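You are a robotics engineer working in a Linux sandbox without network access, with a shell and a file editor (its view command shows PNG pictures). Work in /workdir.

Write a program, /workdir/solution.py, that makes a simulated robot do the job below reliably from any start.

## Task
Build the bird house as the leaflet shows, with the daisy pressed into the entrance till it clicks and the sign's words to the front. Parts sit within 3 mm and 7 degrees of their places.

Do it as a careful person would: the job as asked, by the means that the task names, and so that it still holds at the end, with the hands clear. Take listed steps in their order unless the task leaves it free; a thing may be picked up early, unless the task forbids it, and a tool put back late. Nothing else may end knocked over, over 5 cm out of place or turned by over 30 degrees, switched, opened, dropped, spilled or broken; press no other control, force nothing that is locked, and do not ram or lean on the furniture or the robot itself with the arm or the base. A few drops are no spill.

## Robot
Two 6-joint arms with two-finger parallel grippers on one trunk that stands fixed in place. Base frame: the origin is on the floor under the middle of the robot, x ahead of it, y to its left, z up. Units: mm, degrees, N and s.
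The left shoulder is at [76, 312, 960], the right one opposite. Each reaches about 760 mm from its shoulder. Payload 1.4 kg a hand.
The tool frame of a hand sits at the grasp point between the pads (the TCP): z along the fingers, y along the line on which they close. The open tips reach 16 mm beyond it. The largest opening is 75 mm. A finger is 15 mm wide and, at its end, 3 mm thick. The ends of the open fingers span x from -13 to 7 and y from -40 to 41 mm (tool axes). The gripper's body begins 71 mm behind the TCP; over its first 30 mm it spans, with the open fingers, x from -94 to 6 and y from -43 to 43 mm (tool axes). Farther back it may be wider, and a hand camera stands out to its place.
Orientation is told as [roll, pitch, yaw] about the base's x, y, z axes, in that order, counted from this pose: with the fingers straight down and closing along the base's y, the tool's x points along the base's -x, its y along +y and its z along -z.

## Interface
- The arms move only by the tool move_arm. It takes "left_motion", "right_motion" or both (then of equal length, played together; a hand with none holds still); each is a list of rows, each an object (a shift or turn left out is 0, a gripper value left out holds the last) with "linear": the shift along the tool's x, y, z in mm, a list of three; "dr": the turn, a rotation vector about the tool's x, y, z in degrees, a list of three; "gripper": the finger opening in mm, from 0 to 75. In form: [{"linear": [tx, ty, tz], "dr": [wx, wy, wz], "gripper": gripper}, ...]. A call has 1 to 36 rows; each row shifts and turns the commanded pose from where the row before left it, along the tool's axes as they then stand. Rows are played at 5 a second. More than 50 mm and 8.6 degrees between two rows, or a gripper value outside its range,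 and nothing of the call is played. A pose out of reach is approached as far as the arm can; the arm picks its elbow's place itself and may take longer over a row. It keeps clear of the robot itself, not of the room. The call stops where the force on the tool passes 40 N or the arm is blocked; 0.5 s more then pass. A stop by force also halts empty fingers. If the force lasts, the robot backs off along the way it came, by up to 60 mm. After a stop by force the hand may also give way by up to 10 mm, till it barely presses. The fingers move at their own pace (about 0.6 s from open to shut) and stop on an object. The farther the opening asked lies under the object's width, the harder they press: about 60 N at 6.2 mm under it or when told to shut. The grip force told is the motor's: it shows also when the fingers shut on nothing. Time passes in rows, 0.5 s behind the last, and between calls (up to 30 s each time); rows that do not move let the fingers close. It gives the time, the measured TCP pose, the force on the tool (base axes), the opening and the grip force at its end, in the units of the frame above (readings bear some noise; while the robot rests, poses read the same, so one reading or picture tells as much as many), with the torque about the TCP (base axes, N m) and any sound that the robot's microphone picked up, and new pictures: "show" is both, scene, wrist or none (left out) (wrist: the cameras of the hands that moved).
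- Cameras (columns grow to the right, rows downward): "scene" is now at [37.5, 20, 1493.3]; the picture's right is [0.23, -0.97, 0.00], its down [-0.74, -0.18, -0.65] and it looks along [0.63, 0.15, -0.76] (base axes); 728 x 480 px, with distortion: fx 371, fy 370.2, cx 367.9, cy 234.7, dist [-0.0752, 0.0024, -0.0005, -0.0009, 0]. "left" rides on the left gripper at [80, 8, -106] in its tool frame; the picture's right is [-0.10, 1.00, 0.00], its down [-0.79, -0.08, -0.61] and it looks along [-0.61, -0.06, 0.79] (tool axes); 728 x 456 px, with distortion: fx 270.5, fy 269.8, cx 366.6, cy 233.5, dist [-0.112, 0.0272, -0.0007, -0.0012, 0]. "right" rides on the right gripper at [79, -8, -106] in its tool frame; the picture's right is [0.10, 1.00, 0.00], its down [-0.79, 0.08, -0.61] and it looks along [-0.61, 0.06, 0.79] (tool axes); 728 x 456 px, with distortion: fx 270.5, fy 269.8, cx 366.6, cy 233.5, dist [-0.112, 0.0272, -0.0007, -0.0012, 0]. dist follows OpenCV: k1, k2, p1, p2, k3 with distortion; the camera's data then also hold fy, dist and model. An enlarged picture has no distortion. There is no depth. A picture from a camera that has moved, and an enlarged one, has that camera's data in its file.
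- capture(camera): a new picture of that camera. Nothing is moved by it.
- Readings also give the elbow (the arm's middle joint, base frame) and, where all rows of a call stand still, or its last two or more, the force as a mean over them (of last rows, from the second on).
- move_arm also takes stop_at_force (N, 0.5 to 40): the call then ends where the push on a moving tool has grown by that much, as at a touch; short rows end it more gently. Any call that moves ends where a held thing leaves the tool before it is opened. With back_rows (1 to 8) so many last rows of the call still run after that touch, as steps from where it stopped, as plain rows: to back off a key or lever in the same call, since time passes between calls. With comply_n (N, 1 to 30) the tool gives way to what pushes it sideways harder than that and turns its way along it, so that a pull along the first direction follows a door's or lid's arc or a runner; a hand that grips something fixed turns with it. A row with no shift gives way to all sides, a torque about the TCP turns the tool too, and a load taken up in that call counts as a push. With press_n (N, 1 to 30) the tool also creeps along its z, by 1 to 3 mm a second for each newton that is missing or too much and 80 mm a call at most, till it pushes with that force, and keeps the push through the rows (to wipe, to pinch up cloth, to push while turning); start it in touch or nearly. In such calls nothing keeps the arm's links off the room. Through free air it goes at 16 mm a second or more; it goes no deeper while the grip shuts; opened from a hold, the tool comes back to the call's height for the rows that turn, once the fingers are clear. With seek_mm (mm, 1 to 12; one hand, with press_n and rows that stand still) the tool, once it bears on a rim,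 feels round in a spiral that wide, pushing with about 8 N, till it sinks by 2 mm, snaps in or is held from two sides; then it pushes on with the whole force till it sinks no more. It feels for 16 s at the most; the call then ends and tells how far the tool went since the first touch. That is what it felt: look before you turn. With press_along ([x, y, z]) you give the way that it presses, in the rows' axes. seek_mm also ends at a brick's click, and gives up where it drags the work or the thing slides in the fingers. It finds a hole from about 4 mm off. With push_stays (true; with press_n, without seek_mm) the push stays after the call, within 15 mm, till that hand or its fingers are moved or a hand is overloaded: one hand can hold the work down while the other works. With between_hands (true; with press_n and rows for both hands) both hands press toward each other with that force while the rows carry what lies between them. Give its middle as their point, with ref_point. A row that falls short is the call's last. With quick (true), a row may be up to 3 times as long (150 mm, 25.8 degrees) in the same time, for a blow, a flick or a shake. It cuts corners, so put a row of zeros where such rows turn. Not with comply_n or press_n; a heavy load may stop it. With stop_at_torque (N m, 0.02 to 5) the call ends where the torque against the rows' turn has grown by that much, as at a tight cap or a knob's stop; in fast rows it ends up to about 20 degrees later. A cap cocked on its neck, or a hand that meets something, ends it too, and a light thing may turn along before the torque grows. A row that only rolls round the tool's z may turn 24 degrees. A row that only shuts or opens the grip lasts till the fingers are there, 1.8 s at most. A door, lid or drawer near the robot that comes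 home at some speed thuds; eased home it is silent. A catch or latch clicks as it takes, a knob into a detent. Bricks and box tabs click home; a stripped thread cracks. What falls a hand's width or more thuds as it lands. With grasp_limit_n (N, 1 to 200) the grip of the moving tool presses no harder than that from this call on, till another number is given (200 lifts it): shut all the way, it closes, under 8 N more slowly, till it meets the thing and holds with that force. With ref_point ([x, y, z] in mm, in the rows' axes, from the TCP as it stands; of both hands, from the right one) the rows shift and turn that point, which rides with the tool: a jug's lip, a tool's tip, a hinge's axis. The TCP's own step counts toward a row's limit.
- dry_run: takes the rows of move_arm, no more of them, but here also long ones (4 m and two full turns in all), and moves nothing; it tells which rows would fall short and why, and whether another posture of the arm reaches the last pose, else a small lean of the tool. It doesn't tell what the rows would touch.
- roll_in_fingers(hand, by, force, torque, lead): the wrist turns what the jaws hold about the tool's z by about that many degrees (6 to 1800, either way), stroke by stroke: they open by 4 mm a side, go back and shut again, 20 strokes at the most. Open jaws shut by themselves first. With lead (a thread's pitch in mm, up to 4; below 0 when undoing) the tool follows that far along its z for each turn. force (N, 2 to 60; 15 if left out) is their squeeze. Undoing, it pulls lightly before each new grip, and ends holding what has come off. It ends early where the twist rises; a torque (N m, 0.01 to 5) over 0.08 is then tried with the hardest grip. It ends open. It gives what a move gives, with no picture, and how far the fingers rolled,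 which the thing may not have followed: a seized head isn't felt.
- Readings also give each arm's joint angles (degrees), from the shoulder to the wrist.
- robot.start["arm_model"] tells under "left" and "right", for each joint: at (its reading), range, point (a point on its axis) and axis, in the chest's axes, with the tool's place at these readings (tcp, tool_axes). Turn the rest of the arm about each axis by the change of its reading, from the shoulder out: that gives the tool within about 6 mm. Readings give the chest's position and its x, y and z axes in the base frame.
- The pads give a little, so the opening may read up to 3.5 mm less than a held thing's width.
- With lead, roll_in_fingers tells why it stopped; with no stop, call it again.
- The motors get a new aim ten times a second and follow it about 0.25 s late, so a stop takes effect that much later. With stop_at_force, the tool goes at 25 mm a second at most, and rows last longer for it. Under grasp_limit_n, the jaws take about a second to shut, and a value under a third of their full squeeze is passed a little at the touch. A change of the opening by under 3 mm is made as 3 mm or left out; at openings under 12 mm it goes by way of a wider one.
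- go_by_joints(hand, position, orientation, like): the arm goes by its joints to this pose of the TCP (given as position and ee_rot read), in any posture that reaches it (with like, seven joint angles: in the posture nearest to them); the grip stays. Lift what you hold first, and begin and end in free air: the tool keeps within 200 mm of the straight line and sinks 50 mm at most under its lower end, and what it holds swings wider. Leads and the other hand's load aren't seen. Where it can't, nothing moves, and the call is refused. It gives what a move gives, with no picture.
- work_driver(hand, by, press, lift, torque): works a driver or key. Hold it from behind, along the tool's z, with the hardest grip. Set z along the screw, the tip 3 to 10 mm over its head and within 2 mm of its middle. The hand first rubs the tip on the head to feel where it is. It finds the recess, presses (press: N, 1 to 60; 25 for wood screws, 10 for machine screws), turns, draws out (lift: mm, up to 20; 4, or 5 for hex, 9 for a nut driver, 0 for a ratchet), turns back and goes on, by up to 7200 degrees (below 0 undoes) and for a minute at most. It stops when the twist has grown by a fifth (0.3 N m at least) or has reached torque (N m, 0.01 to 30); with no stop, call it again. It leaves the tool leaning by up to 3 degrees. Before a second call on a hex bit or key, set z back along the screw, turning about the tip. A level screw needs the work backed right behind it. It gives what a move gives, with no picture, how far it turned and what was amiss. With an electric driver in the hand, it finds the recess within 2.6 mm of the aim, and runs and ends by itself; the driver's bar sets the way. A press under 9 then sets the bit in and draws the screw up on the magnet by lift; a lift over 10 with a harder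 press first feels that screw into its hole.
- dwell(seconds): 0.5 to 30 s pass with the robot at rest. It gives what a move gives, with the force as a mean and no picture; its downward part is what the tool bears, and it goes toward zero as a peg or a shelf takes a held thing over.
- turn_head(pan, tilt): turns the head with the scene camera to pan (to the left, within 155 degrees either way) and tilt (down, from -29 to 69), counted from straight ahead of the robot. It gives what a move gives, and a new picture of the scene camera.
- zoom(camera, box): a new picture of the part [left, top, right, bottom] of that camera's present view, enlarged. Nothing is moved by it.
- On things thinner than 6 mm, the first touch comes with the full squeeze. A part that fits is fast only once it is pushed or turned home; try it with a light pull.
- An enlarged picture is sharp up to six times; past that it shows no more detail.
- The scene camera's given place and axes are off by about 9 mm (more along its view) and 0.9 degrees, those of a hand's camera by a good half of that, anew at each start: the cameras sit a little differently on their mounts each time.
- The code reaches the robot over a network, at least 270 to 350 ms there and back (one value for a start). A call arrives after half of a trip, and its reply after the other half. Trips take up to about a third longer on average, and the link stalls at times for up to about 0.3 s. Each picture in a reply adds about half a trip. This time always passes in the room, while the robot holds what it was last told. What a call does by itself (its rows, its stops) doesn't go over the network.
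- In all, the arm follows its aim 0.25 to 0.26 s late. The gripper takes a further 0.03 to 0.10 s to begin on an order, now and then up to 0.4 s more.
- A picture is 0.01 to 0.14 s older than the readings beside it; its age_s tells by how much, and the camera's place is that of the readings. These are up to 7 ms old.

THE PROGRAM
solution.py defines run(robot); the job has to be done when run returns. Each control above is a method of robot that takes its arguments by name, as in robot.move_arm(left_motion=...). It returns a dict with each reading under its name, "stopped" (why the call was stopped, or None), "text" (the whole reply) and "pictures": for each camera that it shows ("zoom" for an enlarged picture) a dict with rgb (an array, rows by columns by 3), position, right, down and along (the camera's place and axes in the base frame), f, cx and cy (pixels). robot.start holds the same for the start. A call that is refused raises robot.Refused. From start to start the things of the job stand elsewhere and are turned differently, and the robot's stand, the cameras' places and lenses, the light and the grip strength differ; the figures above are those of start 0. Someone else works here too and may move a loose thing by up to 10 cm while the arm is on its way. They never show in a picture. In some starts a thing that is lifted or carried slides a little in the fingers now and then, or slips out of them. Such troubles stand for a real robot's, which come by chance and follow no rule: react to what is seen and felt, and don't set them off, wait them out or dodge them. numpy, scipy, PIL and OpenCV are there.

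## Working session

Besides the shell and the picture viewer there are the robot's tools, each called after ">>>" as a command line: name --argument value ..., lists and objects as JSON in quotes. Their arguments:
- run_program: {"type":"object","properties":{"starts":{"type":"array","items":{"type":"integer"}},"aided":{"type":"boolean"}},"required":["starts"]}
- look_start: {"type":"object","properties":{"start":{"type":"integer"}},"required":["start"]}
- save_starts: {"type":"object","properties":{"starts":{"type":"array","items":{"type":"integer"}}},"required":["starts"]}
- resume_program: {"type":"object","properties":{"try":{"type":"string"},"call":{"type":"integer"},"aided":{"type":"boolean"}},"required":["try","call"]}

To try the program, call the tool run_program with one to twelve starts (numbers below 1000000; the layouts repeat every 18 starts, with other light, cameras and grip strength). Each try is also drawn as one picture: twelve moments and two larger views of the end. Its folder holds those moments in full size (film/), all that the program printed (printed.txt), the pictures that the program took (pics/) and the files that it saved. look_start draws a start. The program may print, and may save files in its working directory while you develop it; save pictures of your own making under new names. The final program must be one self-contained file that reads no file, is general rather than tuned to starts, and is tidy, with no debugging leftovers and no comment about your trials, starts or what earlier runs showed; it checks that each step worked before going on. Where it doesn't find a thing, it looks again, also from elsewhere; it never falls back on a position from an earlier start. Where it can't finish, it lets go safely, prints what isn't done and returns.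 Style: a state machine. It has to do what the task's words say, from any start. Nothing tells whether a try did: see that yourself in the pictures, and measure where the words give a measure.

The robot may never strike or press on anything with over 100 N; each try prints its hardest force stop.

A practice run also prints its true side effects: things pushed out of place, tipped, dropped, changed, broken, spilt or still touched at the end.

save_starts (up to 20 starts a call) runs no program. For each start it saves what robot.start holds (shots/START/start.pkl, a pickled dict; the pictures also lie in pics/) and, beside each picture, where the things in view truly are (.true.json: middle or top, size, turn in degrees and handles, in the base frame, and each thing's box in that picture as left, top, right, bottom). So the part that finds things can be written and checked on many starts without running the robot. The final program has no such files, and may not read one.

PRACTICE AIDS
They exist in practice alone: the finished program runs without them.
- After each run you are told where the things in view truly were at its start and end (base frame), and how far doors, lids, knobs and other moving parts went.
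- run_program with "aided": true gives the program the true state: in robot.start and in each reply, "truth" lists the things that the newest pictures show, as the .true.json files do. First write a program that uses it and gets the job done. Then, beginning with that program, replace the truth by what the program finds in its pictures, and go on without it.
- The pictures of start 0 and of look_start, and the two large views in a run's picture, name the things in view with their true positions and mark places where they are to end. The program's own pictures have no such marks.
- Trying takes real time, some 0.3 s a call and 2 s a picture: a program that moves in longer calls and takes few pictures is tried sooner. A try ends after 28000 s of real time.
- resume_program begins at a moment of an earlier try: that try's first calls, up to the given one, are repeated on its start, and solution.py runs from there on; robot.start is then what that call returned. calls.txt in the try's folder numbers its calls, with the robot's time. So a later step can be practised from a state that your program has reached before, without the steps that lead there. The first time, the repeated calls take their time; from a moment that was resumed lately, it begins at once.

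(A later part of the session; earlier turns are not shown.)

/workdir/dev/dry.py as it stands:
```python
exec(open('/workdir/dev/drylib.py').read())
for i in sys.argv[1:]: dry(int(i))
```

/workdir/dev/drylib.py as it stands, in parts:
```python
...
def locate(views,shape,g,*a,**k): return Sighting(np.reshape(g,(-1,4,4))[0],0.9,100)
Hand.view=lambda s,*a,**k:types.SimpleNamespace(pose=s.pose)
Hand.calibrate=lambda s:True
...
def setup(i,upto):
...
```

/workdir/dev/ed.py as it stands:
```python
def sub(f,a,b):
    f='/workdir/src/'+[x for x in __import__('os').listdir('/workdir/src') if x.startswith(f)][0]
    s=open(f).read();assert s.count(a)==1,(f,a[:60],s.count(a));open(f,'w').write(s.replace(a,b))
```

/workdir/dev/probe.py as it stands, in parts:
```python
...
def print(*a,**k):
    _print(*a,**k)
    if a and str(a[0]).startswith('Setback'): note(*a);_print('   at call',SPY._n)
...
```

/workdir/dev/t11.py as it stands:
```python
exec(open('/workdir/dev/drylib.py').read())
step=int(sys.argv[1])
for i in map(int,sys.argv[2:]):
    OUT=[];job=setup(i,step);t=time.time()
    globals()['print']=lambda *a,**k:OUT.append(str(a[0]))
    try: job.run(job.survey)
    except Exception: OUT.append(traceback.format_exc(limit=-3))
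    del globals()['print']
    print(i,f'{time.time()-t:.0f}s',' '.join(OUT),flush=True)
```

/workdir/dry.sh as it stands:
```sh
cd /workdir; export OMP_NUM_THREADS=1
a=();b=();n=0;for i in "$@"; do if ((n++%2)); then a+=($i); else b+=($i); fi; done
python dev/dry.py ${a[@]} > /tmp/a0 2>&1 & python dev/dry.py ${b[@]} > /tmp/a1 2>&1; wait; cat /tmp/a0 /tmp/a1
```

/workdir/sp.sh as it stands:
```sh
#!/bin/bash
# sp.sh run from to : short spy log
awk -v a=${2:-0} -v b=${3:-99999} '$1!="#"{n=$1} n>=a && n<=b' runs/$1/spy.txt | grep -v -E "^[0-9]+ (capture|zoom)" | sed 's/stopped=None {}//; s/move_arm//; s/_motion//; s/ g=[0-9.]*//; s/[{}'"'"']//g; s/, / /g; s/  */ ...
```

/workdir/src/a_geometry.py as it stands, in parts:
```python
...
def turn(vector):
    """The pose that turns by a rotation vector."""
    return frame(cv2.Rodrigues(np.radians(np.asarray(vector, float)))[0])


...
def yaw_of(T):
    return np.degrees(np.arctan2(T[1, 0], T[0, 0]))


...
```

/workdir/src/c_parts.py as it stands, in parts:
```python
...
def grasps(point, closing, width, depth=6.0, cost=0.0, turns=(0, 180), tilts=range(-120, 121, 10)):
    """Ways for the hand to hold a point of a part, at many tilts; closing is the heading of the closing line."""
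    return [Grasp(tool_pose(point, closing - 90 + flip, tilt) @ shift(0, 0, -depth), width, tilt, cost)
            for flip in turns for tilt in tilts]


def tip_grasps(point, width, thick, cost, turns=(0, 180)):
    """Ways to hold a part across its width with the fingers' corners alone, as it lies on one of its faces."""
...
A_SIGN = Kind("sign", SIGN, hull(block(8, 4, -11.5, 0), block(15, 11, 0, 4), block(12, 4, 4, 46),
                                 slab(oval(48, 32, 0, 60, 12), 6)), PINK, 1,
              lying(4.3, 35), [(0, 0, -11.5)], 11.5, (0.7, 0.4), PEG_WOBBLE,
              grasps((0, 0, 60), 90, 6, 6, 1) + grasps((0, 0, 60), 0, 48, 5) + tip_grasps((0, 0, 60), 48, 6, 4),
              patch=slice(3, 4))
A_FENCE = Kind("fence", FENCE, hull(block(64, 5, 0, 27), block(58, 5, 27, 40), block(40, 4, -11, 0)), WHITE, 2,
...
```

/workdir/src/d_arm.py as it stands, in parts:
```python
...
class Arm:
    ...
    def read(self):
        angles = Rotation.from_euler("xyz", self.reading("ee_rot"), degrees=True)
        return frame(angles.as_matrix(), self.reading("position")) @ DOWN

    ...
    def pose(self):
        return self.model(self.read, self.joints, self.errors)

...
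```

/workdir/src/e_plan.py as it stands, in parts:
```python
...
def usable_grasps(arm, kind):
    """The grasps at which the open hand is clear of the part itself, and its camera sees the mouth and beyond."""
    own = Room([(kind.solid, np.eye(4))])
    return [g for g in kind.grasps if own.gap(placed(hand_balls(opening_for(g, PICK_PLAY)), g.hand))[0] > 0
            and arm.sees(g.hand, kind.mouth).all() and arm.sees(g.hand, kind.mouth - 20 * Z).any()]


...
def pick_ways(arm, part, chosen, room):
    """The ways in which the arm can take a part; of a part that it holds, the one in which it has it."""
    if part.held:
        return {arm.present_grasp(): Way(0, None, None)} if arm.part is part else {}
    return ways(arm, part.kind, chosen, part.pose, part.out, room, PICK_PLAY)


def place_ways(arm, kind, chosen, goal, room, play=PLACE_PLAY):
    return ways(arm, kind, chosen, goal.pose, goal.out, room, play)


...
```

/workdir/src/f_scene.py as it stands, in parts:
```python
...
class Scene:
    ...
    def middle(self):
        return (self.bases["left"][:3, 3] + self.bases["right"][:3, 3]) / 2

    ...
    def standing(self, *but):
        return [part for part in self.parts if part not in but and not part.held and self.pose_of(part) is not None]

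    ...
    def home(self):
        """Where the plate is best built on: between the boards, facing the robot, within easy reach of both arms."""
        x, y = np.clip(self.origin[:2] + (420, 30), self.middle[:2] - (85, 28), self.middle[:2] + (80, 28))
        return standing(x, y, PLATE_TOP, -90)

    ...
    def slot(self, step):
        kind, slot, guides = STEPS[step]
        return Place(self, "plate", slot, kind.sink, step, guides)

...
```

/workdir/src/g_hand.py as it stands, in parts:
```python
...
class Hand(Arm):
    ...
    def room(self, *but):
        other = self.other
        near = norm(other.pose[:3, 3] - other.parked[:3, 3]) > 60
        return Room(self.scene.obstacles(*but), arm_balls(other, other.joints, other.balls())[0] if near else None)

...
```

```bash
cd /workdir && sed -i 's/^Hand.view=lambda/def locate_widely(view,shape,g,*a): return Sighting(g.copy(),0.9,100)\nHand.view=lambda/' dev/drylib.py && python - <<'E'
exec(open('/workdir/dev/ed.py').read())
sub('f_scene','''        x, y = np.clip(self.origin[:2] + (420, 30), self.middle[:2] - (85, 28), self.middle[:2] + (80, 28))''','''        x, y = np.clip(self.origin[:2] + (430, 30), self.middle[:2] - (85, 28), self.middle[:2] + (85, 28))''')
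E
bash dry.sh $(seq 0 17) | sort -n | cut -c1-420
```

```text
0 24s calls=277 rows=2599 built=14 pos:L20/20 pos:L20/30(turn>430,30,-91) pos:L20/30 pos:L20/30 pos:L20/30 sid:L4/30 sid:L4/30 pla:L71/30 ent:L71/30 dai:R30/-10 ent:L4/70 sig:R48/50 fen:R64/40 fen:R64/35 roo:R14/30 bir:R53/40 The bird house is built.
1 40s calls=315 rows=2947 built=14 pos:L20/20 pos:R20/30(turn>430,30,-90) pos:L20/20 pos:L20/30 pos:L20/30 sid:L4/30 sid:L4/30 pla:L71/30 ent:L4/30 dai:R30/-20 ent:L4/70 sig:R48/50 fen:R5/40 fen:R64/40 fen:R5/30 roo:R14/30 bir:R53/80 bir:R14/40 The bird house is built.
2 41s calls=292 rows=2687 built=14 pos:L20/30 pos:L20/30(turn>448,73,-90) pos:L20/30 pos:L20/30 pos:L20/30 sid:L4/30 sid:L4/30 pla:L71/40 ent:L71/30 dai:R30/-10 ent:L4/70 sig:R48/50 fen:R64/40 fen:R64/35 roo:R14/40 bir:R14/50 bir:L14/40 The bird house is built.
3 82s calls=191 rows=1915 built=9 pos:L20/20 pos:R20/30(turn>425,30,-90) pos:R20/40 pos:L20/20 pos:L20/20 sid:L4/30 sid:L4/30 pla:L71/30 ent:L4/30 dai:R30/-20 ent:L4/70 Setback: the sign cannot be brought to its place. Setback: the sign cannot be brought to its place. Setback: the sign cannot be brought to its place. Setback: the sign cannot be brought to its place. Setback: the sign cannot be brought to its place.
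4 32s calls=296 rows=2738 built=14 pos:L20/20 pos:L20/30(turn>430,30,-88) pos:L20/20 pos:L20/30 pos:L20/30 sid:L4/30 sid:L4/30 pla:L71/30 ent:L4/30 dai:R30/-20 ent:L4/70 sig:R48/50 fen:R5/40 fen:R64/40 fen:R5/30 roo:R14/30 bir:R14/40 The bird house is built.
5 37s calls=294 rows=2713 built=14 pos:L20/20 pos:L20/30(turn>430,67,-90) pos:L20/20 pos:L20/30 pos:L20/30 sid:L4/30 sid:L4/30 pla:L71/30 ent:L71/30 dai:R30/-10 ent:L4/70 sig:R48/50 fen:R5/40 fen:R64/40 fen:R5/40 roo:R14/40 bir:R53/40 The bird house is built.
6 97s calls=193 rows=1948 built=9 pos:L20/20 pos:R20/30(turn>430,25,-90) pos:R20/40 pos:L20/20 pos:L20/30 sid:L4/30 sid:L4/30 pla:L71/30 ent:L4/30 dai:R30/-20 ent:L4/70 Setback: the sign cannot be brought to its place. Setback: the sign cannot be brought to its place. Setback: the sign cannot be brought to its place. Setback: the sign cannot be brought to its place. Setback: the sign cannot be brought to its place.
7 52s calls=293 rows=2818 built=14 pos:L20/30 pos:R20/30(turn>430,-22,-90) pos:L20/40 pos:L20/30 pos:L20/30 sid:L4/30 sid:L4/30 pla:L71/40 ent:L71/30 dai:R30/-20 ent:L4/70 sig:R48/50 fen:R64/40 fen:R64/35 roo:R14/30 bir:R53/50 bir:R14/40 The bird house is built.
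8 40s calls=286 rows=2680 built=14 pos:L20/30 pos:L20/30(turn>498,57,-125) pos:L20/30(turn>463,30,-90) pos:L20/30 pos:L20/30 pos:L20/30 sid:L4/30 sid:L4/30 pla:L71/40 ent:L71/40 dai:R30/-10 ent:L4/70 sig:R48/50 fen:R64/40 fen:R64/40 roo:R14/40 bir:R14/50 The bird house is built.
9 28s calls=275 rows=2621 built=14 pos:L20/30 pos:R20/30(turn>430,24,-90) pos:L20/30 pos:L20/30 pos:L20/30 sid:L4/30 sid:L4/30 pla:L71/40 ent:L71/30 dai:R30/-20 ent:L4/70 sig:R48/50 fen:R64/40 fen:R64/35 roo:R14/30 bir:R14/40 The bird house is built.
10 28s calls=274 rows=2557 built=14 pos:L20/20 pos:L20/30(turn>430,31,-90) pos:L20/30 pos:L20/30 pos:L20/30 sid:L4/30 sid:L4/30 pla:L71/40 ent:L71/30 dai:R30/-10 ent:L4/70 sig:R48/50 fen:R64/40 fen:R64/35 roo:R14/30 bir:R14/40 The bird house is built.
11 39s calls=304 rows=2891 built=14 pos:L20/40 pos:R20/40(turn>485,-8,-144) pos:R20/30(turn>450,20,-90) pos:L20/30 pos:L20/30 pos:L20/30 sid:L4/30 sid:L4/30 pla:L71/40 ent:L71/40 dai:R30/-10 ent:L4/70 sig:R48/50 fen:R64/40 fen:R64/35 roo:R14/40 bir:R14/40 bir:L14/40 The bird house is built.
12 81s calls=313 rows=2985 built=14 pos:L20/20 pos:L20/20(turn>424,30,-90) pos:L20/20 pos:L20/30 pos:L20/30 sid:L4/30 sid:L4/30 pla:L71/30 ent:L4/30 dai:R30/-20 ent:L4/70 sig:L6/60 fen:L5/10 fen:R64/40 fen:R5/20 fen:L5/10 roo:R14/30 bir:R14/40 The bird house is built.
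13 71s calls=325 rows=3093 built=14 pos:L20/20 pos:R20/30(turn>430,-23,-90) pos:R20/30 pos:L20/20 pos:L20/20 sid:R4/30 sid:L4/30 pla:L71/40 ent:L4/30 dai:R30/-20 ent:L4/70 sig:R48/50 fen:R5/30 fen:L64/40 fen:R5/30 roo:R14/30 bir:R53/110 bir:R53/70 bir:R14/40 The bird house is built.
14 41s calls=276 rows=2584 built=14 pos:L20/30 pos:L20/30(turn>430,30,-90) pos:L20/30 pos:L20/30 pos:L20/30 sid:L4/30 sid:L4/30 pla:L71/40 ent:L71/30 dai:R30/-20 ent:L4/70 sig:R48/50 fen:R64/40 fen:R64/35 roo:R14/30 bir:R14/40 The bird house is built.
15 43s calls=313 rows=2918 built=14 pos:L20/20 pos:L20/20(turn>430,39,-90) pos:L20/30 pos:L20/30 pos:L20/30 sid:L4/30 sid:L4/30 pla:L71/30 ent:L4/30 dai:R30/-20 ent:L4/70 sig:R48/50 fen:R5/40 fen:R64/40 fen:R5/40 roo:R14/40 bir:R14/20 bir:R53/40 The bird house is built.
16 31s calls=294 rows=2845 built=14 pos:L20/20 pos:R20/30(turn>430,-25,-90) pos:R20/30 pos:L20/20 pos:L20/20 sid:R4/30 sid:L4/30 pla:L71/40 ent:L4/30 dai:R30/-20 ent:L4/70 sig:R6/10 fen:R5/30 fen:L64/40 fen:R5/30 roo:R14/30 bir:R53/30 The bird house is built.
17 33s calls=297 rows=2784 built=14 pos:L20/20 pos:L20/20(turn>430,30,-90) pos:L20/20 pos:L20/20 pos:L20/30 sid:L4/30 sid:L4/30 pla:L71/30 ent:L4/30 dai:R30/-20 ent:L4/70 sig:R48/50 fen:R5/30 fen:R64/40 fen:R5/30 roo:R14/30 bir:R14/40 The bird house is built.
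```

```bash
cd /workdir && cat > dev/t33.py <<'E'
exec(open('/workdir/dev/drylib.py').read())
G={}
for nm,gs in dict(c6=grasps((0,0,60),90,6,6,tilts=range(-90,91,5)),o6=grasps((-12,0,63),90,6,6,tilts=range(-90,91,5)),t6=grasps((0,0,68),90,6,6,tilts=range(-90,91,5)),w=grasps((0,0,60),0,48,5,tilts=range(-90,91,5)),w11=grasps((0,0,60),0,48,11,tilts=range(-90,91,5))).items():
    for g in gs: G[g]=(nm,round(yaw_of(g.hand@turn(Z*90))/90)%4)
A_SIGN.grasps=list(G)
def nms(f):
    d={}
    for g in f: d.setdefault(G[g],[]).append(g.tilt)
    return {f'{k[0]}.{k[1]}':(min(v),max(v)) for k,v in d.items()}
for i in map(int,sys.argv[1:]):
    job=setup(i,9);sc=job.scene;part=sc.parts[9];print(i,part.pose[:3,3].round(),yaw_of(part.pose).round())
    for h in job.hands:
        U=usable_grasps(h,A_SIGN);print('  pick',h.name,nms(pick_ways(h,part,U,h.room(part))))
    for x in (412,430,445):
        sc.bases['plate']=standing(x,sc.home()[1,3],766,-90)
        for h in job.hands: print('  place',x,h.name,nms(place_ways(h,A_SIGN,usable_grasps(h,A_SIGN),sc.slot(9),h.room(part))))
E
export OMP_NUM_THREADS=1; python dev/t33.py 3 12 > /tmp/a0 & python dev/t33.py 6 16 > /tmp/a1; wait; cat /tmp/a0 /tmp/a1
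```

```text
3 [ 311. -360.  768.] -96.0
  pick left {'c6.1': (65, 70), 'o6.1': (60, 70)}
  pick right {'c6.1': (-65, 50), 'c6.3': (-55, 35), 'o6.1': (-65, 45), 'o6.3': (-60, 35), 't6.1': (-65, 50), 't6.3': (-60, 35), 'w.2': (-30, 20), 'w11.2': (-30, 20)}
  place 412 left {'c6.1': (35, 65), 'c6.3': (-60, -5), 'o6.1': (20, 70), 'o6.3': (-60, 0), 't6.1': (30, 60), 't6.3': (-65, -5), 'w.2': (45, 70), 'w11.2': (40, 70)}
  place 412 right {'c6.3': (10, 15), 'o6.3': (15, 30), 't6.3': (10, 20), 'w.2': (45, 70), 'w11.2': (40, 70)}
  place 430 left {'c6.1': (35, 65), 'c6.3': (-60, -5), 'o6.1': (20, 65), 'o6.3': (-60, 0), 't6.1': (30, 60), 't6.3': (-60, -5), 'w.2': (45, 70), 'w11.2': (40, 70)}
  place 430 right {'c6.3': (15, 15), 'o6.3': (15, 30), 't6.3': (15, 20), 'w.2': (45, 70), 'w11.2': (40, 70)}
  place 445 left {'c6.1': (35, 60), 'c6.3': (-60, 0), 'o6.1': (20, 60), 'o6.3': (-60, 5), 't6.1': (30, 60), 't6.3': (-60, 0), 'w.2': (45, 70), 'w11.2': (40, 70)}
  place 445 right {'c6.3': (15, 15), 'o6.3': (20, 30), 't6.3': (15, 20), 'w.2': (45, 70), 'w11.2': (40, 70)}
12 [ 312. -346.  768.] -89.0
  pick left {'c6.1': (55, 70), 'o6.1': (55, 70), 't6.1': (60, 60)}
  pick right {'c6.1': (-60, 55), 'c6.3': (-50, 30), 'o6.1': (-65, 50), 'o6.3': (-40, 30), 't6.1': (-60, 55), 't6.3': (-55, 30), 'w.2': (-30, 20), 'w11.2': (-30, 20)}
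  place 412 left {'c6.1': (35, 65), 'c6.3': (-65, -5), 'o6.1': (20, 70), 'o6.3': (-65, 0), 't6.1': (30, 60), 't6.3': (-75, -5), 'w.2': (45, 70), 'w11.2': (40, 70)}
  place 412 right {'c6.3': (10, 15), 'o6.3': (15, 30), 't6.3': (10, 20), 'w.2': (45, 70), 'w11.2': (40, 70)}
  place 430 left {'c6.1': (35, 65), 'c6.3': (-70, -5), 'o6.1': (20, 70), 'o6.3': (-65, 0), 't6.1': (30, 60), 't6.3': (-75, -5), 'w.2': (45, 70), 'w11.2': (40, 70)}
  place 430 right {'c6.3': (15, 15), 'o6.3': (15, 30), 't6.3': (15, 20), 'w.2': (45, 70), 'w11.2': (40, 70)}
  place 445 left {'c6.1': (35, 65), 'c6.3': (-70, 0), 'o6.1': (20, 65), 'o6.3': (-65, 5), 't6.1': (30, 60), 't6.3': (-75, 0), 'w.2': (45, 70), 'w11.2': (40, 70)}
  place 445 right {'c6.3': (15, 15), 'o6.3': (20, 30), 't6.3': (15, 20), 'w.2': (45, 70), 'w11.2': (40, 70)}
6 [ 315. -390.  768.] -90.0
  pick left {'c6.1': (70, 70), 'o6.1': (65, 70)}
  pick right {'c6.1': (-55, 65), 'c6.3': (-70, 20), 'o6.1': (-55, 60), 'o6.3': (-70, 20), 't6.1': (-50, 60), 't6.3': (-75, 20), 'w.2': (-30, 20), 'w11.2': (-30, 20)}
  place 412 left {'c6.1': (35, 65), 'c6.3': (-60, -10), 'o6.1': (20, 65), 'o6.3': (-60, -5), 't6.1': (30, 60), 't6.3': (-60, -10), 'w.2': (45, 70), 'w11.2': (40, 70)}
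  place 412 right {'c6.3': (10, 15), 'o6.3': (10, 30), 't6.3': (10, 20), 'w.2': (45, 70), 'w11.2': (40, 70)}
  place 430 left {'c6.1': (35, 65), 'c6.3': (-60, -5), 'o6.1': (20, 70), 'o6.3': (-60, 0), 't6.1': (30, 60), 't6.3': (-60, -5), 'w.2': (45, 70), 'w11.2': (40, 70)}
  place 430 right {'c6.3': (15, 15), 'o6.3': (15, 30), 't6.3': (15, 20), 'w.2': (45, 70), 'w11.2': (40, 70)}
  place 445 left {'c6.1': (35, 65), 'c6.3': (-60, 0), 'o6.1': (20, 70), 'o6.3': (-60, 0), 't6.1': (30, 60), 't6.3': (-60, 0), 'w.2': (45, 70), 'w11.2': (40, 70)}
  place 445 right {'c6.3': (15, 15), 'o6.3': (20, 30), 't6.3': (15, 20), 'w.2': (45, 70), 'w11.2': (40, 70)}
16 [ 343. -424.  768.] -94.0
  pick left {}
  pick right {'c6.1': (-45, 70), 'c6.3': (-55, 20), 'o6.1': (-50, 65), 'o6.3': (-55, 20), 't6.1': (-45, 60), 't6.3': (-55, 20), 'w.2': (-25, 65), 'w11.2': (-20, 65)}
  place 412 left {'c6.1': (35, 60), 'c6.3': (-50, -35), 'o6.1': (20, 60), 'o6.3': (-60, -25), 't6.1': (30, 60), 't6.3': (-50, -35), 'w.2': (45, 70), 'w11.2': (40, 70)}
  place 412 right {'c6.3': (0, 15), 'o6.3': (5, 30), 't6.3': (0, 20), 'w.2': (45, 70), 'w11.2': (40, 70)}
  place 430 left {'c6.1': (35, 60), 'c6.3': (-55, -30), 'o6.1': (20, 60), 'o6.3': (-60, -20), 't6.1': (30, 60), 't6.3': (-55, -30), 'w.2': (45, 70), 'w11.2': (40, 70)}
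  place 430 right {'c6.3': (5, 15), 'o6.3': (5, 30), 't6.3': (5, 20), 'w.2': (45, 70), 'w11.2': (40, 70)}
  place 445 left {'c6.1': (35, 60), 'c6.3': (-55, -25), 'o6.1': (20, 65), 'o6.3': (-60, -15), 't6.1': (30, 60), 't6.3': (-55, -25), 'w.2': (45, 70), 'w11.2': (40, 70)}
  place 445 right {'c6.3': (5, 15), 'o6.3': (10, 30), 't6.3': (5, 20), 'w.2': (45, 70), 'w11.2': (40, 70)}
```

```bash
cd /workdir && python - <<'E'
exec(open('/workdir/dev/ed.py').read())
sub('c_parts','''              grasps((0, 0, 60), 90, 6, 6, 1) + grasps((0, 0, 60), 0, 48, 5) + tip_grasps((0, 0, 60), 48, 6, 4),
              patch=slice(3, 4))''','''              grasps((0, 0, 60), 90, 6, 6, 1) + grasps((-12, 0, 63), 90, 6, 6, 1.2) + grasps((0, 0, 60), 0, 48, 5)
              + tip_grasps((0, 0, 60), 48, 6, 4), patch=slice(3, 4))''')
E
OMP_NUM_THREADS=1 python dev/t11.py 9 3 6 | cut -c1-300; cat dev/ins.py; python dev/ins.py 028_start4 028_start21 028_start25 028_start44 028_start6 | cut -c1-330
```

```text
3 13s sig:R6/20 fen:R5/30 fen:R64/40 fen:R5/30 roo:R14/30 bir:R53/40 The bird house is built.
6 12s sig:R6/20 fen:R5/40 fen:R64/40 fen:R5/30 roo:R14/30 bir:R53/40 The bird house is built.
# per insertion: attempts, final height, seat
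import sys,re
for run in sys.argv[1:]:
    print('==',run);n=0;cur=None
    for l in open(f'runs/{run}/spy.txt'):
        if not l.startswith('#'): n=int(l.split()[0]);continue
        t=l[1:].split()
        if t[0]=='insert':
            if cur: print(cur)
            cur=f'{n} '+' '.join(t[1:])+':'
        elif cur is None: continue
        elif t[0]=='mouth': cur+=' m'
        elif t[0]=='lead':
            v=[float(x) for x in re.findall(r'-?\d+\.\d*',l)];cur+=f'({v[1]:.1f},{v[2]:.1f},{v[3]:.1f})' if v[0]>-3 else f'>{v[3]:.1f}'
        elif t[0]=='felt': cur+=' F'+t[1]
        elif t[0]=='push_home': cur+=' H'+re.findall(r'-?\d+\.\d*',l)[2]
        elif t[0]=='seat': cur+=' S'+re.sub(r'np.|array|\s+',' ',l[8:]).replace('  ',' ')
        elif t[0]=='Setback:': cur+=' !!'+' '.join(t[1:])+f'@{n}'
    print(cur)
== 028_start4
60 post 3 L20/20: m m(-0.4,0.7,-0.6)>-0.8 F[0.0,0.0,-0.8] m F[0.0,0.0,-0.8](-0.1,-0.8,-2.4)>-5.7 H0.5 S ( True_, ([-0. , 0.4, -0.4, -0.1, 0.2, 0. ]))  m
101 post 0 L20/20: m(-0.1,-0.7,-1.2)>-2.2 F[-0.0,0.0,-2.2] m F[-0.0,0.0,-1.4](0.7,0.4,-1.6)>-3.6 H4. S ( True_, ([-0.3, -0.2, -0.3, -0.1, 0.1, 0.2]))  m
142 post 1 L20/20: m m(0.3,-0.2,-2.3)>-5.6 H-0.2 S ( True_, ([-0.2, 0. , -0.2, -0.1, -0.1, 0.1]))  m
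176 post 2 L20/30: m m(-0.5,-0.3,-0.2) F[0.0,-0.0,-0.2] m F[0.0,0.0,-0.5](1.0,0.1,0.0) F[0.4,-0.0,-0.4] m F[-0.1,0.0,0.2](-0.5,-0.6,0.5) F[0.0,-0.0,0.7] m F[0.0,0.0,0.5](0.2,0.5,-0.6) F[-0.4,0.0,0.5] m F[-0.3,0.0,0.3](0.8,0.7,-0.4) F[0.0,-0.0,-0.0] m F[-0.0,0.0,0.1](-0.5,0.7,-0.2) F[-0.1,0.0,0.1] m F[0.0,-0.0,-0.1](-0.7,-0.2,-1.
265 side wall 4 L4/30: m(-0.6,-1.4,-2.9)>-4.5 H0.6 S ( True_, ([-0. , 0. , 0.2, -0.2, -0.9, 0.2]))  m
308 side wall 5 L4/30: m m m m m m m(6.1,-0.4,6.1) F[0.0,0.0,6.1] m F[0.0,0.0,5.9] F[0.0,0.0,5.9] m F[0.0,0.0,5.6](2.2,-1.6,-0.1) F[0.0,0.0,5.6] m F[0.0,-0.0,5.8] F[0.0,-0.0,5.8] m F[-0.0,0.0,5.6](3.6,-1.7,-0.7)>-0.8 F[0.0,0.0,5.5] m F[-0.0,-0.0,5.6](3.5,-2.9,-0.5) F[-0.0,0.0,5.1] m F[-0.0,0.0,4.8](1.1,-1.0,0.9) F[-0.0,0.0,5.7] 
421 side wall 5 L4/0.0: m(6.6,-4.7,4.2) F[0.0,0.0,4.2] m F[0.0,0.0,4.3](2.1,-2.4,-0.0) F[-3.9,0.1,4.3] m F[-3.9,0.0,4.4](0.8,-0.5,-0.5) F[0.0,0.0,4.4] m F[0.0,0.0,4.5] F[0.0,0.0,4.5] m F[0.0,0.0,4.5](2.3,-1.9,-0.0) F[-4.0,0.1,4.5] m F[-3.5,0.0,4.0] F[-3.5,0.0,4.0] m F[-2.3,0.0,2.6](-0.2,-0.6,-1.7)>-5.9 H0.9 S ( True_, ([-0. , -0
495 plain gable 6 L71/0.0: m(-1.7,-2.0,0.8) F[-0.0,-0.0,0.8] m F[-0.0,0.0,0.8](-2.3,-2.0,0.4) F[0.0,0.9,1.2] m F[-0.1,-2.6,-3.6] F[-0.1,-2.6,-3.6] m F[0.0,0.0,-5.7] F[0.0,0.0,-5.7] m F[-0.0,0.0,-4.6](0.4,-0.1,-1.9)>-4.4 H0.3 S ( True_, ([-0.2, -1.3, 0.3, -0.5, 0.1, 0.4]))  m
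560 entrance gable 7 L4/30: m m(-0.0,-0.3,-1.7)>-4.6 H3.1 S ( True_, ([-0.2, 0. , 0.2, -0.1, -0.6, -0.1]))  !!the right arm was stopped on its way.@608 !!the right arm was stopped on its way.@625 !!the right arm was stopped on its way.@642 m
654 daisy None R30/0.0: m S ( False_, ([-1.9, 0.9, -3.9, -0.6, -0.6, 0.4]))  S ( True_, ([-0.4, 0.7, -2.5, -0.4, -0.4, 0.4]))  !!the right arm was stopped on its way.@689 !!the right arm was stopped on its way.@708 !!the right arm was stopped on its way.@725 m
738 daisy None R30/0.0: m S False  S False  !!the daisy is not to be seen in its place.@750
== 028_start21
62 post 3 L20/20: m m(0.2,0.4,-2.6)>-4.9 H0.3 S ( True_, ([ 0.1, -0.1, -0.4, -0.2, -0.1, -0.9]))  m
126 post 0 L20/20: m m(0.3,0.2,-3.4)>-5.3 H2.6 S ( True_, ([ 0. , -0.2, -0.3, 0.1, -0.2, -0.3]))  m
163 post 1 L20/20: m m(-1.2,-0.4,-0.3) F[0.0,0.0,-0.3] m F[0.0,0.0,-0.6] F[0.0,0.0,-0.6] m F[0.0,0.0,-0.5](0.5,0.5,-2.1)>-3.4 H0.1 S ( True_, ([-0. , -0.1, -0.6, 0.1, 0.5, -0.3]))  m
211 post 2 L20/20: m m(-1.3,-2.0,-0.5) F[0.0,0.0,-0.5] m F[0.0,0.0,-0.5](0.1,-0.7,-3.1)>-5.1 H0.1 S ( True_, ([ 0.2, -0. , 0.1, -0.1, 0. , -0.5]))  m
254 side wall 4 L4/30: m m(-0.2,0.5,-2.0)>-4.6 H0.5 S ( True_, ([-0. , 0. , 0.2, -0.3, -0.6, 0.2]))  m
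300 side wall 5 L4/30: m m m m(-0.1,-0.3,-3.1)>-5.3 H5.7 S ( True_, ([ 0.2, 0.1, 0.3, -0.3, -0.4, -0.7]))  m
353 plain gable 6 L71/30: m m(-1.9,-3.7,2.4) F[-0.0,-0.0,2.4] m F[0.0,0.0,1.8](-0.6,-2.0,0.1) F[0.1,1.2,1.9] m F[0.1,1.2,1.9] F[0.1,1.2,1.9] m F[0.1,1.1,1.7](-0.1,0.5,-4.3)>-6.2 H-0.4 S ( True_, ([ 0.6, 0.1, -0. , -0.3, 0.1, -0.5]))  m
412 entrance gable 7 L4/20: m m(0.4,0.6,-0.5) F[0.0,0.0,-0.5] m F[0.0,-0.0,-0.4](0.4,0.7,-2.9)>-5.7 H-0.3 S ( True_, ([-0.2, 0.2, 0.2, -0. , -0.4, -0.8]))  !!the right arm was stopped on its way.@470 !!the right arm was stopped on its way.@492 !!the right arm was stopped on its way.@511 m
524 daisy None R30/0.0: m S ( True_, ([ 0.1, 0.8, 0.1, -0.7, -0.5, 0.5]))  !!the right arm was stopped on its way.@558 !!the right arm was stopped on its way.@576 m
600 daisy 8 R30/0.0: m m(-0.4,0.2,-3.1)>-5.1 S ( True_, ([ 0.7, -0.2, 0.2, -1. , -0.1, 0.4]))  m
645 sign 9 R6/10: m(-0.6,0.7,3.4) F[0.0,0.0,3.4] m F[0.0,0.0,3.4](-1.1,0.4,0.3) F[2.3,0.1,3.8] m F[1.9,0.1,3.3](-1.2,0.7,0.1) F[0.0,0.0,3.4] m F[0.0,0.0,3.5] F[0.0,0.0,3.5] m F[-0.0,-0.0,3.6](-0.2,0.4,0.3) F[2.3,0.1,3.9] m F[2.4,0.1,4.2](-0.5,0.0,-1.3)>-1.9 F[0.0,0.0,4.2] m F[-0.0,0.0,4.1](-0.1,1.2,-0.7)>0.1 F[2.5,0.1,4.2] m F[2
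727 sign 9 R6/0.0: m(1.6,-1.5,-5.4)>-8.3 H2. S ( True_, ([-1.2, 0.5, 0.6, 0.8, 0.8, -0.2]))  !!the fence is not where it was.@751 !!the fence is not where it was.@762 !!the fence is not where it was.@773 !!the fence is not where it was.@784 !!the fence is not where it was.@795 !!the fence is not where it was.@806 !!the fence is 
== 028_start25
63 post 3 L20/30: m m(0.3,0.9,-2.6)>-2.8 F[0.0,0.0,-2.8] m F[0.0,0.0,-2.3](-0.1,-0.7,0.3) F[1.5,-0.1,-2.0] m F[1.5,-0.1,-1.9] F[1.5,-0.1,-1.9] m F[1.6,-0.1,-2.1] F[1.6,-0.1,-2.1] m F[1.6,-0.1,-2.1](0.6,0.5,1.6) F[0.0,-0.0,-0.6] m F[-0.0,-0.0,-1.0](0.9,-0.4,-1.6)>-3.0 F[0.8,-0.1,-1.0] m F[0.5,-0.0,-0.7](0.2,-1.1,-0.9)>-1.9 F[-0.0
166 post 0 L20/30: m m(0.6,0.1,-3.2)>-6.2 H1.2 S ( True_, ([-0.3, -0.2, -0.4, 0.1, 0. , 0.7]))  m
200 post 1 L20/30: m m(-0.5,0.2,-6.3)>-7.6 H-0. S ( True_, ([-0.3, -0.1, 0.2, 0. , -0.1, -0.6]))  m
238 post 2 L20/30: m m(0.2,0.4,-2.0)>-4.6 H0.3 S ( True_, ([-0.1, -0.1, -0.3, -0.1, -0. , 0.4]))  m
273 side wall 4 L4/30: m m m(0.6,-0.3,-2.4)>-6.5 H2.4 S ( True_, ([-0.1, 0.2, 0.1, -0.2, -0.8, 0. ]))  m
326 side wall 5 L4/30: m m(-1.0,-0.3,-3.5)>-4.5 H1.8 S ( True_, ([-0.2, -0.2, -0. , 0.1, -0.1, -0.5]))  m
377 plain gable 6 L71/40: m m(-0.6,-0.4,-1.3)>-4.5 H3.6 S ( True_, ([-0.5, 0.2, -0.1, 0.1, -0.3, 0.6]))  m
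422 entrance gable 7 L71/30: m m(-0.8,0.9,-2.1)>-4.5 H1.8 S ( True_, ([-0.7, -0. , 0.4, 0.3, -0.1, -0.6]))  !!the daisy is not where it was.@462 !!the daisy is not where it was.@473 !!the daisy is not where it was.@484 !!the daisy is not where it was.@495 !!the daisy is not where it was.@506 !!the daisy is not where it was.@517 
== 028_start44
61 post 2 L20/30: m m(-0.8,-0.8,-0.1) F[0.0,-0.0,-0.1] m F[0.0,0.0,-0.3] F[0.0,0.0,-0.3] m F[0.0,-0.0,-1.3](0.2,0.7,-6.2)>-7.3 H0. S ( True_, ([ 0.1, 0.1, -0.4, -0.1, -0.2, 0.3]))  m
154 post 0 L20/30: m m m(0.4,0.1,-2.0)>-3.5 H1.1 S ( True_, ([-0.2, -0. , 0.3, -0. , -0.4, -0.5]))  m
194 post 1 L20/30: m m(0.2,-0.8,-1.8)>-6.1 H0.9 S ( True_, ([ 0.6, -0.1, 0.1, -0.1, -0.5, -0.1]))  m
230 post 3 L20/30: m m(-0.1,-1.2,-1.0)>-4.1 H0.5 S ( True_, ([-0. , 0.1, -0.2, -0.1, -0. , 0.4]))  m
267 side wall 4 L4/30: m(-0.2,-0.4,-2.6)>-4.5 H4.7 S ( True_, ([-0.2, 0.2, -0. , -0.3, -0.7, 0.1]))  m
311 side wall 5 L4/30: m m(-0.2,0.5,-1.9)>-4.4 H0.5 S ( True_, ([-0.2, 0.1, 0. , -0.5, -0.7, -0.1]))  m
361 plain gable 6 L71/40: m m(-0.2,-0.8,2.3) F[0.0,0.0,2.3] m F[0.0,0.0,2.9](0.2,-0.6,-3.1)>-7.5 H-2.4 S ( True_, ([-0. , -0.2, 0.1, 0.6, 0.3, -0.5]))  m
414 entrance gable 7 L71/40: m m(0.5,0.6,-2.1)>-4.7 H1.4 S ( True_, ([-0.5, -0.3, 0.2, 0.3, -0.2, -0.9]))  m
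469 daisy 8 R30/-10: m m(0.4,0.9,-1.3)>-1.7 F[0.0,0.0,-1.7] m F[0.0,0.0,-0.6](0.0,0.1,0.2) F[0.1,-0.1,-0.4] m F[0.1,-0.1,-0.4](0.9,-0.5,-0.1) F[0.0,0.0,-0.4] m F[0.0,-0.0,-0.7](0.4,0.8,-0.1) F[0.2,-0.2,-0.7] m F[0.1,-0.1,-0.4](0.4,-0.0,0.1) F[0.0,-0.0,-0.3] m F[0.0,-0.0,-0.4](0.0,-0.4,-0.0) F[0.1,-0.1,-0.4] m F[0.1,-0.1,-0.5](-0
555 sign 9 R48/50: m m(0.3,0.5,-2.9)>-5.8 H0.6 S ( True_, ([ 0.2, 0.2, 0.2, -1.1, 0.3, 0.7]))  m
590 fence 10 R64/40: m m(-0.1,-0.4,-3.0)>-6.0 H0.2 S ( True_, ([ 0.5, -0.5, 0.1, -1.8, -0.1, -0.2]))  m
624 fence 11 R64/40: m m(0.5,-0.0,-1.5)>-5.8 H0.3 S ( True_, ([ 0.2, -0.1, -0.2, -0.2, 0.2, -0.6]))  m
657 roof 12 R14/40: m(-1.7,-0.4,-2.4)>-3.9 H2.3 S ( False_, ([-0.5, -2.9, 0.2, 0.4, 0.1, -0.4]))  S ( True_, ([-0.3, -1.4, -0.3, 0.4, 0.2, 0.3]))  m
696 bird 13 R14/50: m m m(0.0,0.4,-3.8)>-5.3 H-0. S ( True_, ([-0.3, 1.7, -0.6, -0.8, 0.8, 0.7])) 
== 028_start6
62 post 3 L20/20: m m(0.1,0.3,-4.7)>-5.7 H-0.4 S ( True_, ([-0.1, 0.1, -0.7, 0.1, -0. , 0.6]))  m
129 post 0 L20/30: m m(-0.1,-0.7,-2.1)>-4.3 H-0.1 S ( True_, ([-0.1, -0. , -0.6, 0.2, 0.5, 0.3]))  m
164 post 1 L20/20: m m(-0.2,-0.8,-1.8)>-2.5 F[-0.0,0.0,-2.5] m F[0.0,-0.0,-2.9](-1.4,0.1,1.8) F[0.7,-0.0,-1.1] m F[0.8,-0.0,-1.3](-0.2,0.1,-2.4)>-6.5 H0.7 S ( True_, ([ 0.1, -0.2, -0.5, 0. , 0.5, -0.3]))  m
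213 post 2 L20/30: m m m(0.9,-0.2,-2.4)>-5.5 H0.1 S ( True_, ([ 0.1, 0.1, -0.3, 0. , 0.4, 0.1]))  m
256 side wall 4 L4/30: m(-0.1,0.3,-0.9)>-2.8 F[0.0,0.0,-2.8] m F[0.0,-0.0,-2.8](1.6,-2.9,2.8) F[0.0,-0.0,-0.0] m F[-0.4,0.0,0.5](-1.2,0.5,-4.9)>-8.2 H0.3 S ( True_, ([-0.1, 0. , 0.1, -0. , -0.8, -0.4]))  m
309 side wall 5 L4/20: m m(0.4,-1.0,2.3) F[0.0,-0.0,2.3] m F[-0.0,0.0,2.3](0.5,0.1,-2.2)>-5.6 H-0.8 S ( True_, ([-0. , 0.1, 0.1, -0.4, -0.4, -0.2]))  m
359 plain gable 6 L71/30: m m(-0.5,0.0,-2.2)>-5.8 H5.2 S ( True_, ([ 0.6, 0.1, -0.1, 0. , 0. , -0.5]))  m
401 entrance gable 7 L4/30: m(1.0,0.5,-2.4)>-5.5 H1. S ( True_, ([-0.2, -0. , 0.3, 0.3, -0.7, 0.2]))  m
452 daisy 8 R30/-20: m m(-0.1,0.4,-3.2)>-5.9 S ( True_, ([-1. , -0.6, 0.4, -1.4, 0.1, -0. ]))  m
498 sign 9 R6/10: m m(-2.0,0.2,2.3) F[0.0,0.0,2.3] m F[0.0,-0.0,1.8] F[0.0,-0.0,1.8] m F[0.0,0.0,1.9] F[0.0,0.0,1.9] m F[0.0,0.0,2.1](1.2,0.1,-4.6)>-5.7 H2.2 S ( True_, ([ 0.2, -0. , 0. , 0.2, 0.4, -0.2]))  m
545 fence None R5/30: m m(-0.1,0.1,0.6) F[0.0,0.0,0.6] m F[0.0,0.0,0.8](0.5,-0.8,0.0) F[1.1,0.0,0.8] m F[1.4,0.1,1.1](-0.5,-0.9,-1.6)>-5.7 H0.2 S ( True_, ([ 0.2, 0.1, 0.4, -0.1, -0.1, -0.1]))  m
590 fence 10 R64/40: m m(0.2,-0.5,-2.9)>-5.5 H0.2 S ( True_, ([ 0.5, -0.1, 0.2, -1.2, -0. , 0.6]))  m
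624 fence 11 R5/30: m m(-0.8,-0.5,-0.6)>-0.5 F[0.0,0.0,-0.5] m F[-0.0,0.0,-0.0] F[-0.0,0.0,-0.0] m F[0.0,0.0,-0.4](0.8,0.3,-3.3)>-7.1 H0.6 S ( True_, ([ 0.1, 0.1, -0.1, 0.3, 0.1, 0.2]))  m
668 roof 12 R14/30: m(-0.0,0.2,-3.0)>-6.7 H3.5 S ( True_, ([-0.9, -1.7, 0.2, -0.6, -0.1, 0.2]))  m
701 bird 13 R53/40: m m m(0.5,0.6,-0.5) F[-0.0,-0.0,-0.5] m F[-0.0,0.0,-0.4] F[-0.0,0.0,-0.4] m F[-0.0,0.0,-0.6](0.0,1.1,-1.4)>-5.4 H1.9 S ( True_, ([1.1, 1.5, 0.4, 0. , 0.5, 1.5])) 
```

```bash
cd /workdir && ./sp.sh 028_start4 300 345 170 | grep -v felt; awk '$1>=306 && $1<=330' runs/028_start4/vision.txt | cut -c1-150 | head -40
```

```text
301 left: 6 t=519.0 p=[378.9 373.5 860.6] r=[-1.8 -31.9 90.8] f=[0.3 -1.3 1.5] gap=18.2 
302 left: 5 t=520.9 p=[379.5 381.9 845.6] r=[-1.7 -32.0 90.8] f=[0.6 -0.1 1.1] gap=18.2 
303 left: 1 t=522.0 p=[379.8 383.1 844.6] r=[-1.8 -32.0 90.8] f=[-2.5 0.8 0.7] gap=18.2 
304 left: 1 t=523.4 p=[379.7 383.2 843.8] r=[-1.9 -32.1 90.9] f=[0.8 0.8 2.5] gap=3.0 
305 left: 6 t=525.5 p=[378.2 383.2 874.0] r=[-1.0 -32.0 90.5] f=[-0.3 0.3 -1.8] gap=3.0 
# steady side wall 5 L4/30
# carry side wall 5 L4/30
306 left: 23 t=531.1 p=[429.6 56.1 1001.1] r=[-1.0 -31.1 6.6] f=[-2.7 2.1 -1.9] gap=3.0 
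# mouth [[-2.5 -1.7 47.2] [-2.5 -1.1 47.3]] rot [ 0.2 -0. 0.5] lag [ 0.1 -0.4 2.4]
# insert side wall 5 L4/30
309 left: 6 t=534.6 p=[431.4 55.9 972.5] r=[-0.7 -31.0 6.3] f=[-1.4 -0.1 0.1] gap=3.0 
310 left: 4 t=536.3 p=[432.2 55.5 963.1] r=[-0.8 -31.1 6.4] f=[0.3 0.1 0.7] gap=3.0 
# mouth [[-0.2 -1.8 9.4] [-0.2 -1.4 9.3]] rot [0.4 0.1 0.3] lag [-1.1 1.6 1.7]
313 left: 2 t=539.1 p=[431.9 57.5 962.6] r=[-0.9 -30.7 5.9] f=[2.0 -3.2 0.5] gap=3.0 
314 left: 4 t=540.8 p=[434.4 55.5 958.7] r=[-1.9 -31.6 6.4] f=[1.6 -1.9 1.8] gap=3.0 
# mouth [[2.9 -2.8 4.4] [2.8 0.3 5.2]] rot [-0.5 -0.7 2.7] lag [1.3 4. 1.8]
317 left: 6 t=544.4 p=[430.2 57.8 964.9] r=[-0.9 -30.2 3.1] f=[1.9 -1.2 1.0] gap=3.0 
318 left: 4 t=546.0 p=[434.3 56.3 959.6] r=[-1.5 -31.2 3.3] f=[3.1 -0.8 4.0] gap=3.0 
# mouth [[3.4 0.2 6.3] [3.3 -3.1 6.5]] rot [-0.2 -0.2 -2.8] lag [4.2 3.9 2.8]
321 left: 6 t=549.6 p=[426.5 59.2 962.8] r=[-0.7 -29.8 5.6] f=[0.9 -0.2 0.8] gap=3.0 
322 left: 4 t=551.4 p=[429.0 57.9 959.7] r=[-1.5 -30.9 6.0] f=[3.1 -3.0 4.5] gap=3.0 
# mouth [[-3.3 1.2 6.0] [-3.3 1.5 5.9]] rot [-0.2 0.1 0.2] lag [3.7 3.2 6.5]
325 left: 4 t=554.5 p=[429.5 58.3 959.4] r=[-0.6 -30.0 5.6] f=[-1.3 1.4 -1.0] gap=3.0 
326 left: 4 t=556.2 p=[436.1 54.6 958.4] r=[-1.8 -31.9 6.1] f=[1.4 -0.9 2.2] gap=3.0 
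# mouth [[5.9 -2.0 4.5] [5.8 -1.1 5.6]] rot [-0.4 -1. 0.8] lag [7.6 5.3 5.3]
329 left: 4 t=559.4 p=[426.6 59.1 960.1] r=[0.2 -29.7 4.5] f=[0.5 -0.8 0.4] gap=3.0 
330 left: 4 t=561.1 p=[429.9 57.2 959.3] r=[-0.7 -30.7 4.6] f=[1.4 0.1 5.1] gap=3.0 
# mouth [[-1.3 2.6 6.5] [-1.3 0.6 6.3]] rot [ 0.5 0.2 -1.7] lag [7.4 3.5 8.3]
333 left: 4 t=564.3 p=[426.8 58.0 958.6] r=[-0.8 -29.5 6.2] f=[-1.7 0.5 -0.6] gap=3.0 
334 left: 4 t=566.0 p=[431.8 55.6 959.7] r=[-1.9 -31.2 6.8] f=[0.5 0.6 6.1] gap=3.0 
# mouth [[0.7 -1.4 6.4] [0.7 -1.7 6.6]] rot [-0.5 -0.2 -0.2] lag [ 9.7 4.5 10.6]
337 left: 4 t=569.2 p=[435.3 57.5 959.3] r=[-2.1 -32.4 7.4] f=[-2.6 1.8 7.2] gap=3.0 
# lead -2.6 -> [ 6.1 -0.4 6.1 -0.5 -1.4 0.3]
338 left: 5 t=571.1 p=[427.2 59.2 958.7] r=[0.2 -29.5 5.9] f=[-3.6 3.9 -1.7] gap=3.0 
339 left: 4 t=572.8 p=[429.5 57.7 958.9] r=[-0.7 -30.5 6.4] f=[2.0 -0.7 4.8] gap=3.0 
# mouth [[-2.8 2.6 5.8] [-2.8 2.7 5.2]] rot [0.5 0.5 0.1] lag [6.2 2.9 8.3]
342 left: 4 t=576.1 p=[427.9 58.4 963.1] r=[0.0 -29.7 6.0] f=[0.5 -0.1 0.6] gap=3.0 
343 left: 4 t=577.7 p=[432.6 55.9 959.8] r=[-1.2 -30.9 6.8] f=[1.9 -1.5 4.6] gap=3.0 
# mouth [[0.5 -0.7 6.2] [0.5 -0.4 6.0]] rot [0.1 0.2 0.2] lag [5.4 2.9 5.2]
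308 side wall sup=0.89 n=49 d=[-0.3   0.03 -0.39  0.03 -0.01  0.03] at=[435.8  64.2 912.7] yaw=3.2 up=1.00
308 side wall sup=0.89 n=49 d=[-0.25  0.03 -0.44  0.03 -0.08  0.02] at=[435.9  64.2 912.6] yaw=3.2 up=1.00
308 plate sup=0.96 n=29 d=[-1.74  1.77 -0.17 -0.    0.03  0.19] at=[419.1  22.4 765.8] yaw=-87.0 up=1.00
308 post sup=0.87 n=83 d=[-0.07 -0.02 -0.1   0.07 -0.4   0.28] at=[396.8  63.7 765.3] yaw=3.3 up=1.00
308 post sup=0.92 n=170 d=[ 0.04  0.08 -0.04  0.03 -0.23  0.32] at=[480.6  67.8 765.6] yaw=3.4 up=1.00
312 side wall sup=0.85 n=49 d=[-0.47  0.05 -0.34  0.04  0.1   0.02] at=[437.5  63.1 874.7] yaw=3.1 up=1.00
312 side wall sup=0.85 n=49 d=[-0.41  0.05 -0.39  0.04  0.03  0.02] at=[437.5  63.1 874.7] yaw=3.1 up=1.00
312 plate sup=0.94 n=28 d=[ 0.15  0.21  0.02 -0.04 -0.01  0.1 ] at=[418.5  21.5 765.9] yaw=-86.9 up=1.00
312 post sup=0.82 n=120 d=[-0.05 -0.02 -0.15  0.05 -0.1  -0.02] at=[396.1  62.7 765.2] yaw=3.3 up=1.00
312 post sup=0.86 n=149 d=[ 0.02  0.02  0.02  0.03 -0.02  0.62] at=[480.   66.9 765.6] yaw=4.1 up=1.00
316 side wall sup=0.84 n=49 d=[-0.17  0.09 -0.24  0.08 -0.01  0.04] at=[440.9  61.9 870.4] yaw=2.5 up=1.00
316 side wall sup=0.89 n=50 d=[-0.48  0.09 -0.58  0.07 -0.03  0.04] at=[440.6  61.8 870.1] yaw=2.5 up=1.00
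316 plate sup=0.97 n=28 d=[ 0.14 -0.24 -0.06 -0.01 -0.01 -0.07] at=[418.3  21.3 765.8] yaw=-87.0 up=1.00
316 post sup=0.80 n=120 d=[ 0.    0.04 -0.09 -0.07  0.1   0.06] at=[395.9  62.6 765.1] yaw=3.3 up=1.00
316 post sup=0.66 n=126 d=[ 0.04 -0.22 -0.01  1.79  0.1  -1.18] at=[479.9  66.5 765.5] yaw=2.8 up=1.00
320 side wall sup=0.85 n=49 d=[-0.13  0.12  0.03  0.08  0.09  0.  ] at=[440.4  63.  871.7] yaw=-0.4 up=1.00
320 side wall sup=0.84 n=49 d=[-0.17  0.11  0.06  0.07  0.13  0.  ] at=[440.4  63.  871.7] yaw=-0.4 up=1.00
320 plate sup=0.93 n=26 d=[ 0.19 -0.84  0.   -0.02  0.01 -0.05] at=[417.4  21.1 765.8] yaw=-87.1 up=1.00
320 post sup=0.39 n=122 d=[ 0.02 -0.12  0.03  1.21  0.12 -2.05] at=[395.2  62.3 765.1] yaw=1.2 up=1.00
320 post sup=0.78 n=143 d=[ 0.03  0.06 -0.01 -1.73  0.14  0.45] at=[479.1  66.2 765.5] yaw=3.2 up=1.00
324 side wall sup=0.88 n=50 d=[-0.38  0.1  -0.46  0.08 -0.02  0.02] at=[434.2  64.6 871.2] yaw=2.3 up=1.00
324 side wall sup=0.88 n=50 d=[-0.44  0.1  -0.51  0.08 -0.02  0.02] at=[434.2  64.6 871.2] yaw=2.3 up=1.00
324 plate sup=0.89 n=28 d=[ 0.84  0.38  0.03 -0.    0.01 -0.12] at=[417.9  20.3 765.9] yaw=-87.2 up=1.00
324 post sup=0.23 n=128 d=[ 0.04  0.1   0.05 -0.54  0.16 -0.29] at=[395.7  61.7 765.2] yaw=2.9 up=1.00
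324 post sup=0.76 n=104 d=[ 0.01 -0.06 -0.01  0.02 -0.07  0.17] at=[479.7  65.2 765.5] yaw=3.3 up=1.00
328 side wall sup=0.86 n=49 d=[-0.35  0.14 -0.29  0.1   0.04  0.05] at=[443.   61.2 870.1] yaw=2.3 up=1.00
328 side wall sup=0.87 n=50 d=[-0.18  0.15 -0.44  0.1  -0.13  0.05] at=[443.1  61.2 869.9] yaw=2.3 up=1.00
328 plate sup=0.96 n=27 d=[-0.23 -0.51 -0.13 -0.08 -0.01  0.02] at=[417.3  20.5 765.7] yaw=-87.2 up=1.00
328 post sup=0.81 n=116 d=[-0.02 -0.06 -0.03  0.32 -0.12 -0.17] at=[395.1  61.8 765. ] yaw=3.0 up=1.00
328 post sup=0.70 n=150 d=[-0.03 -0.07 -0.1   0.82  0.01 -0.44] at=[479.1  65.4 765.2] yaw=2.9 up=1.00
```

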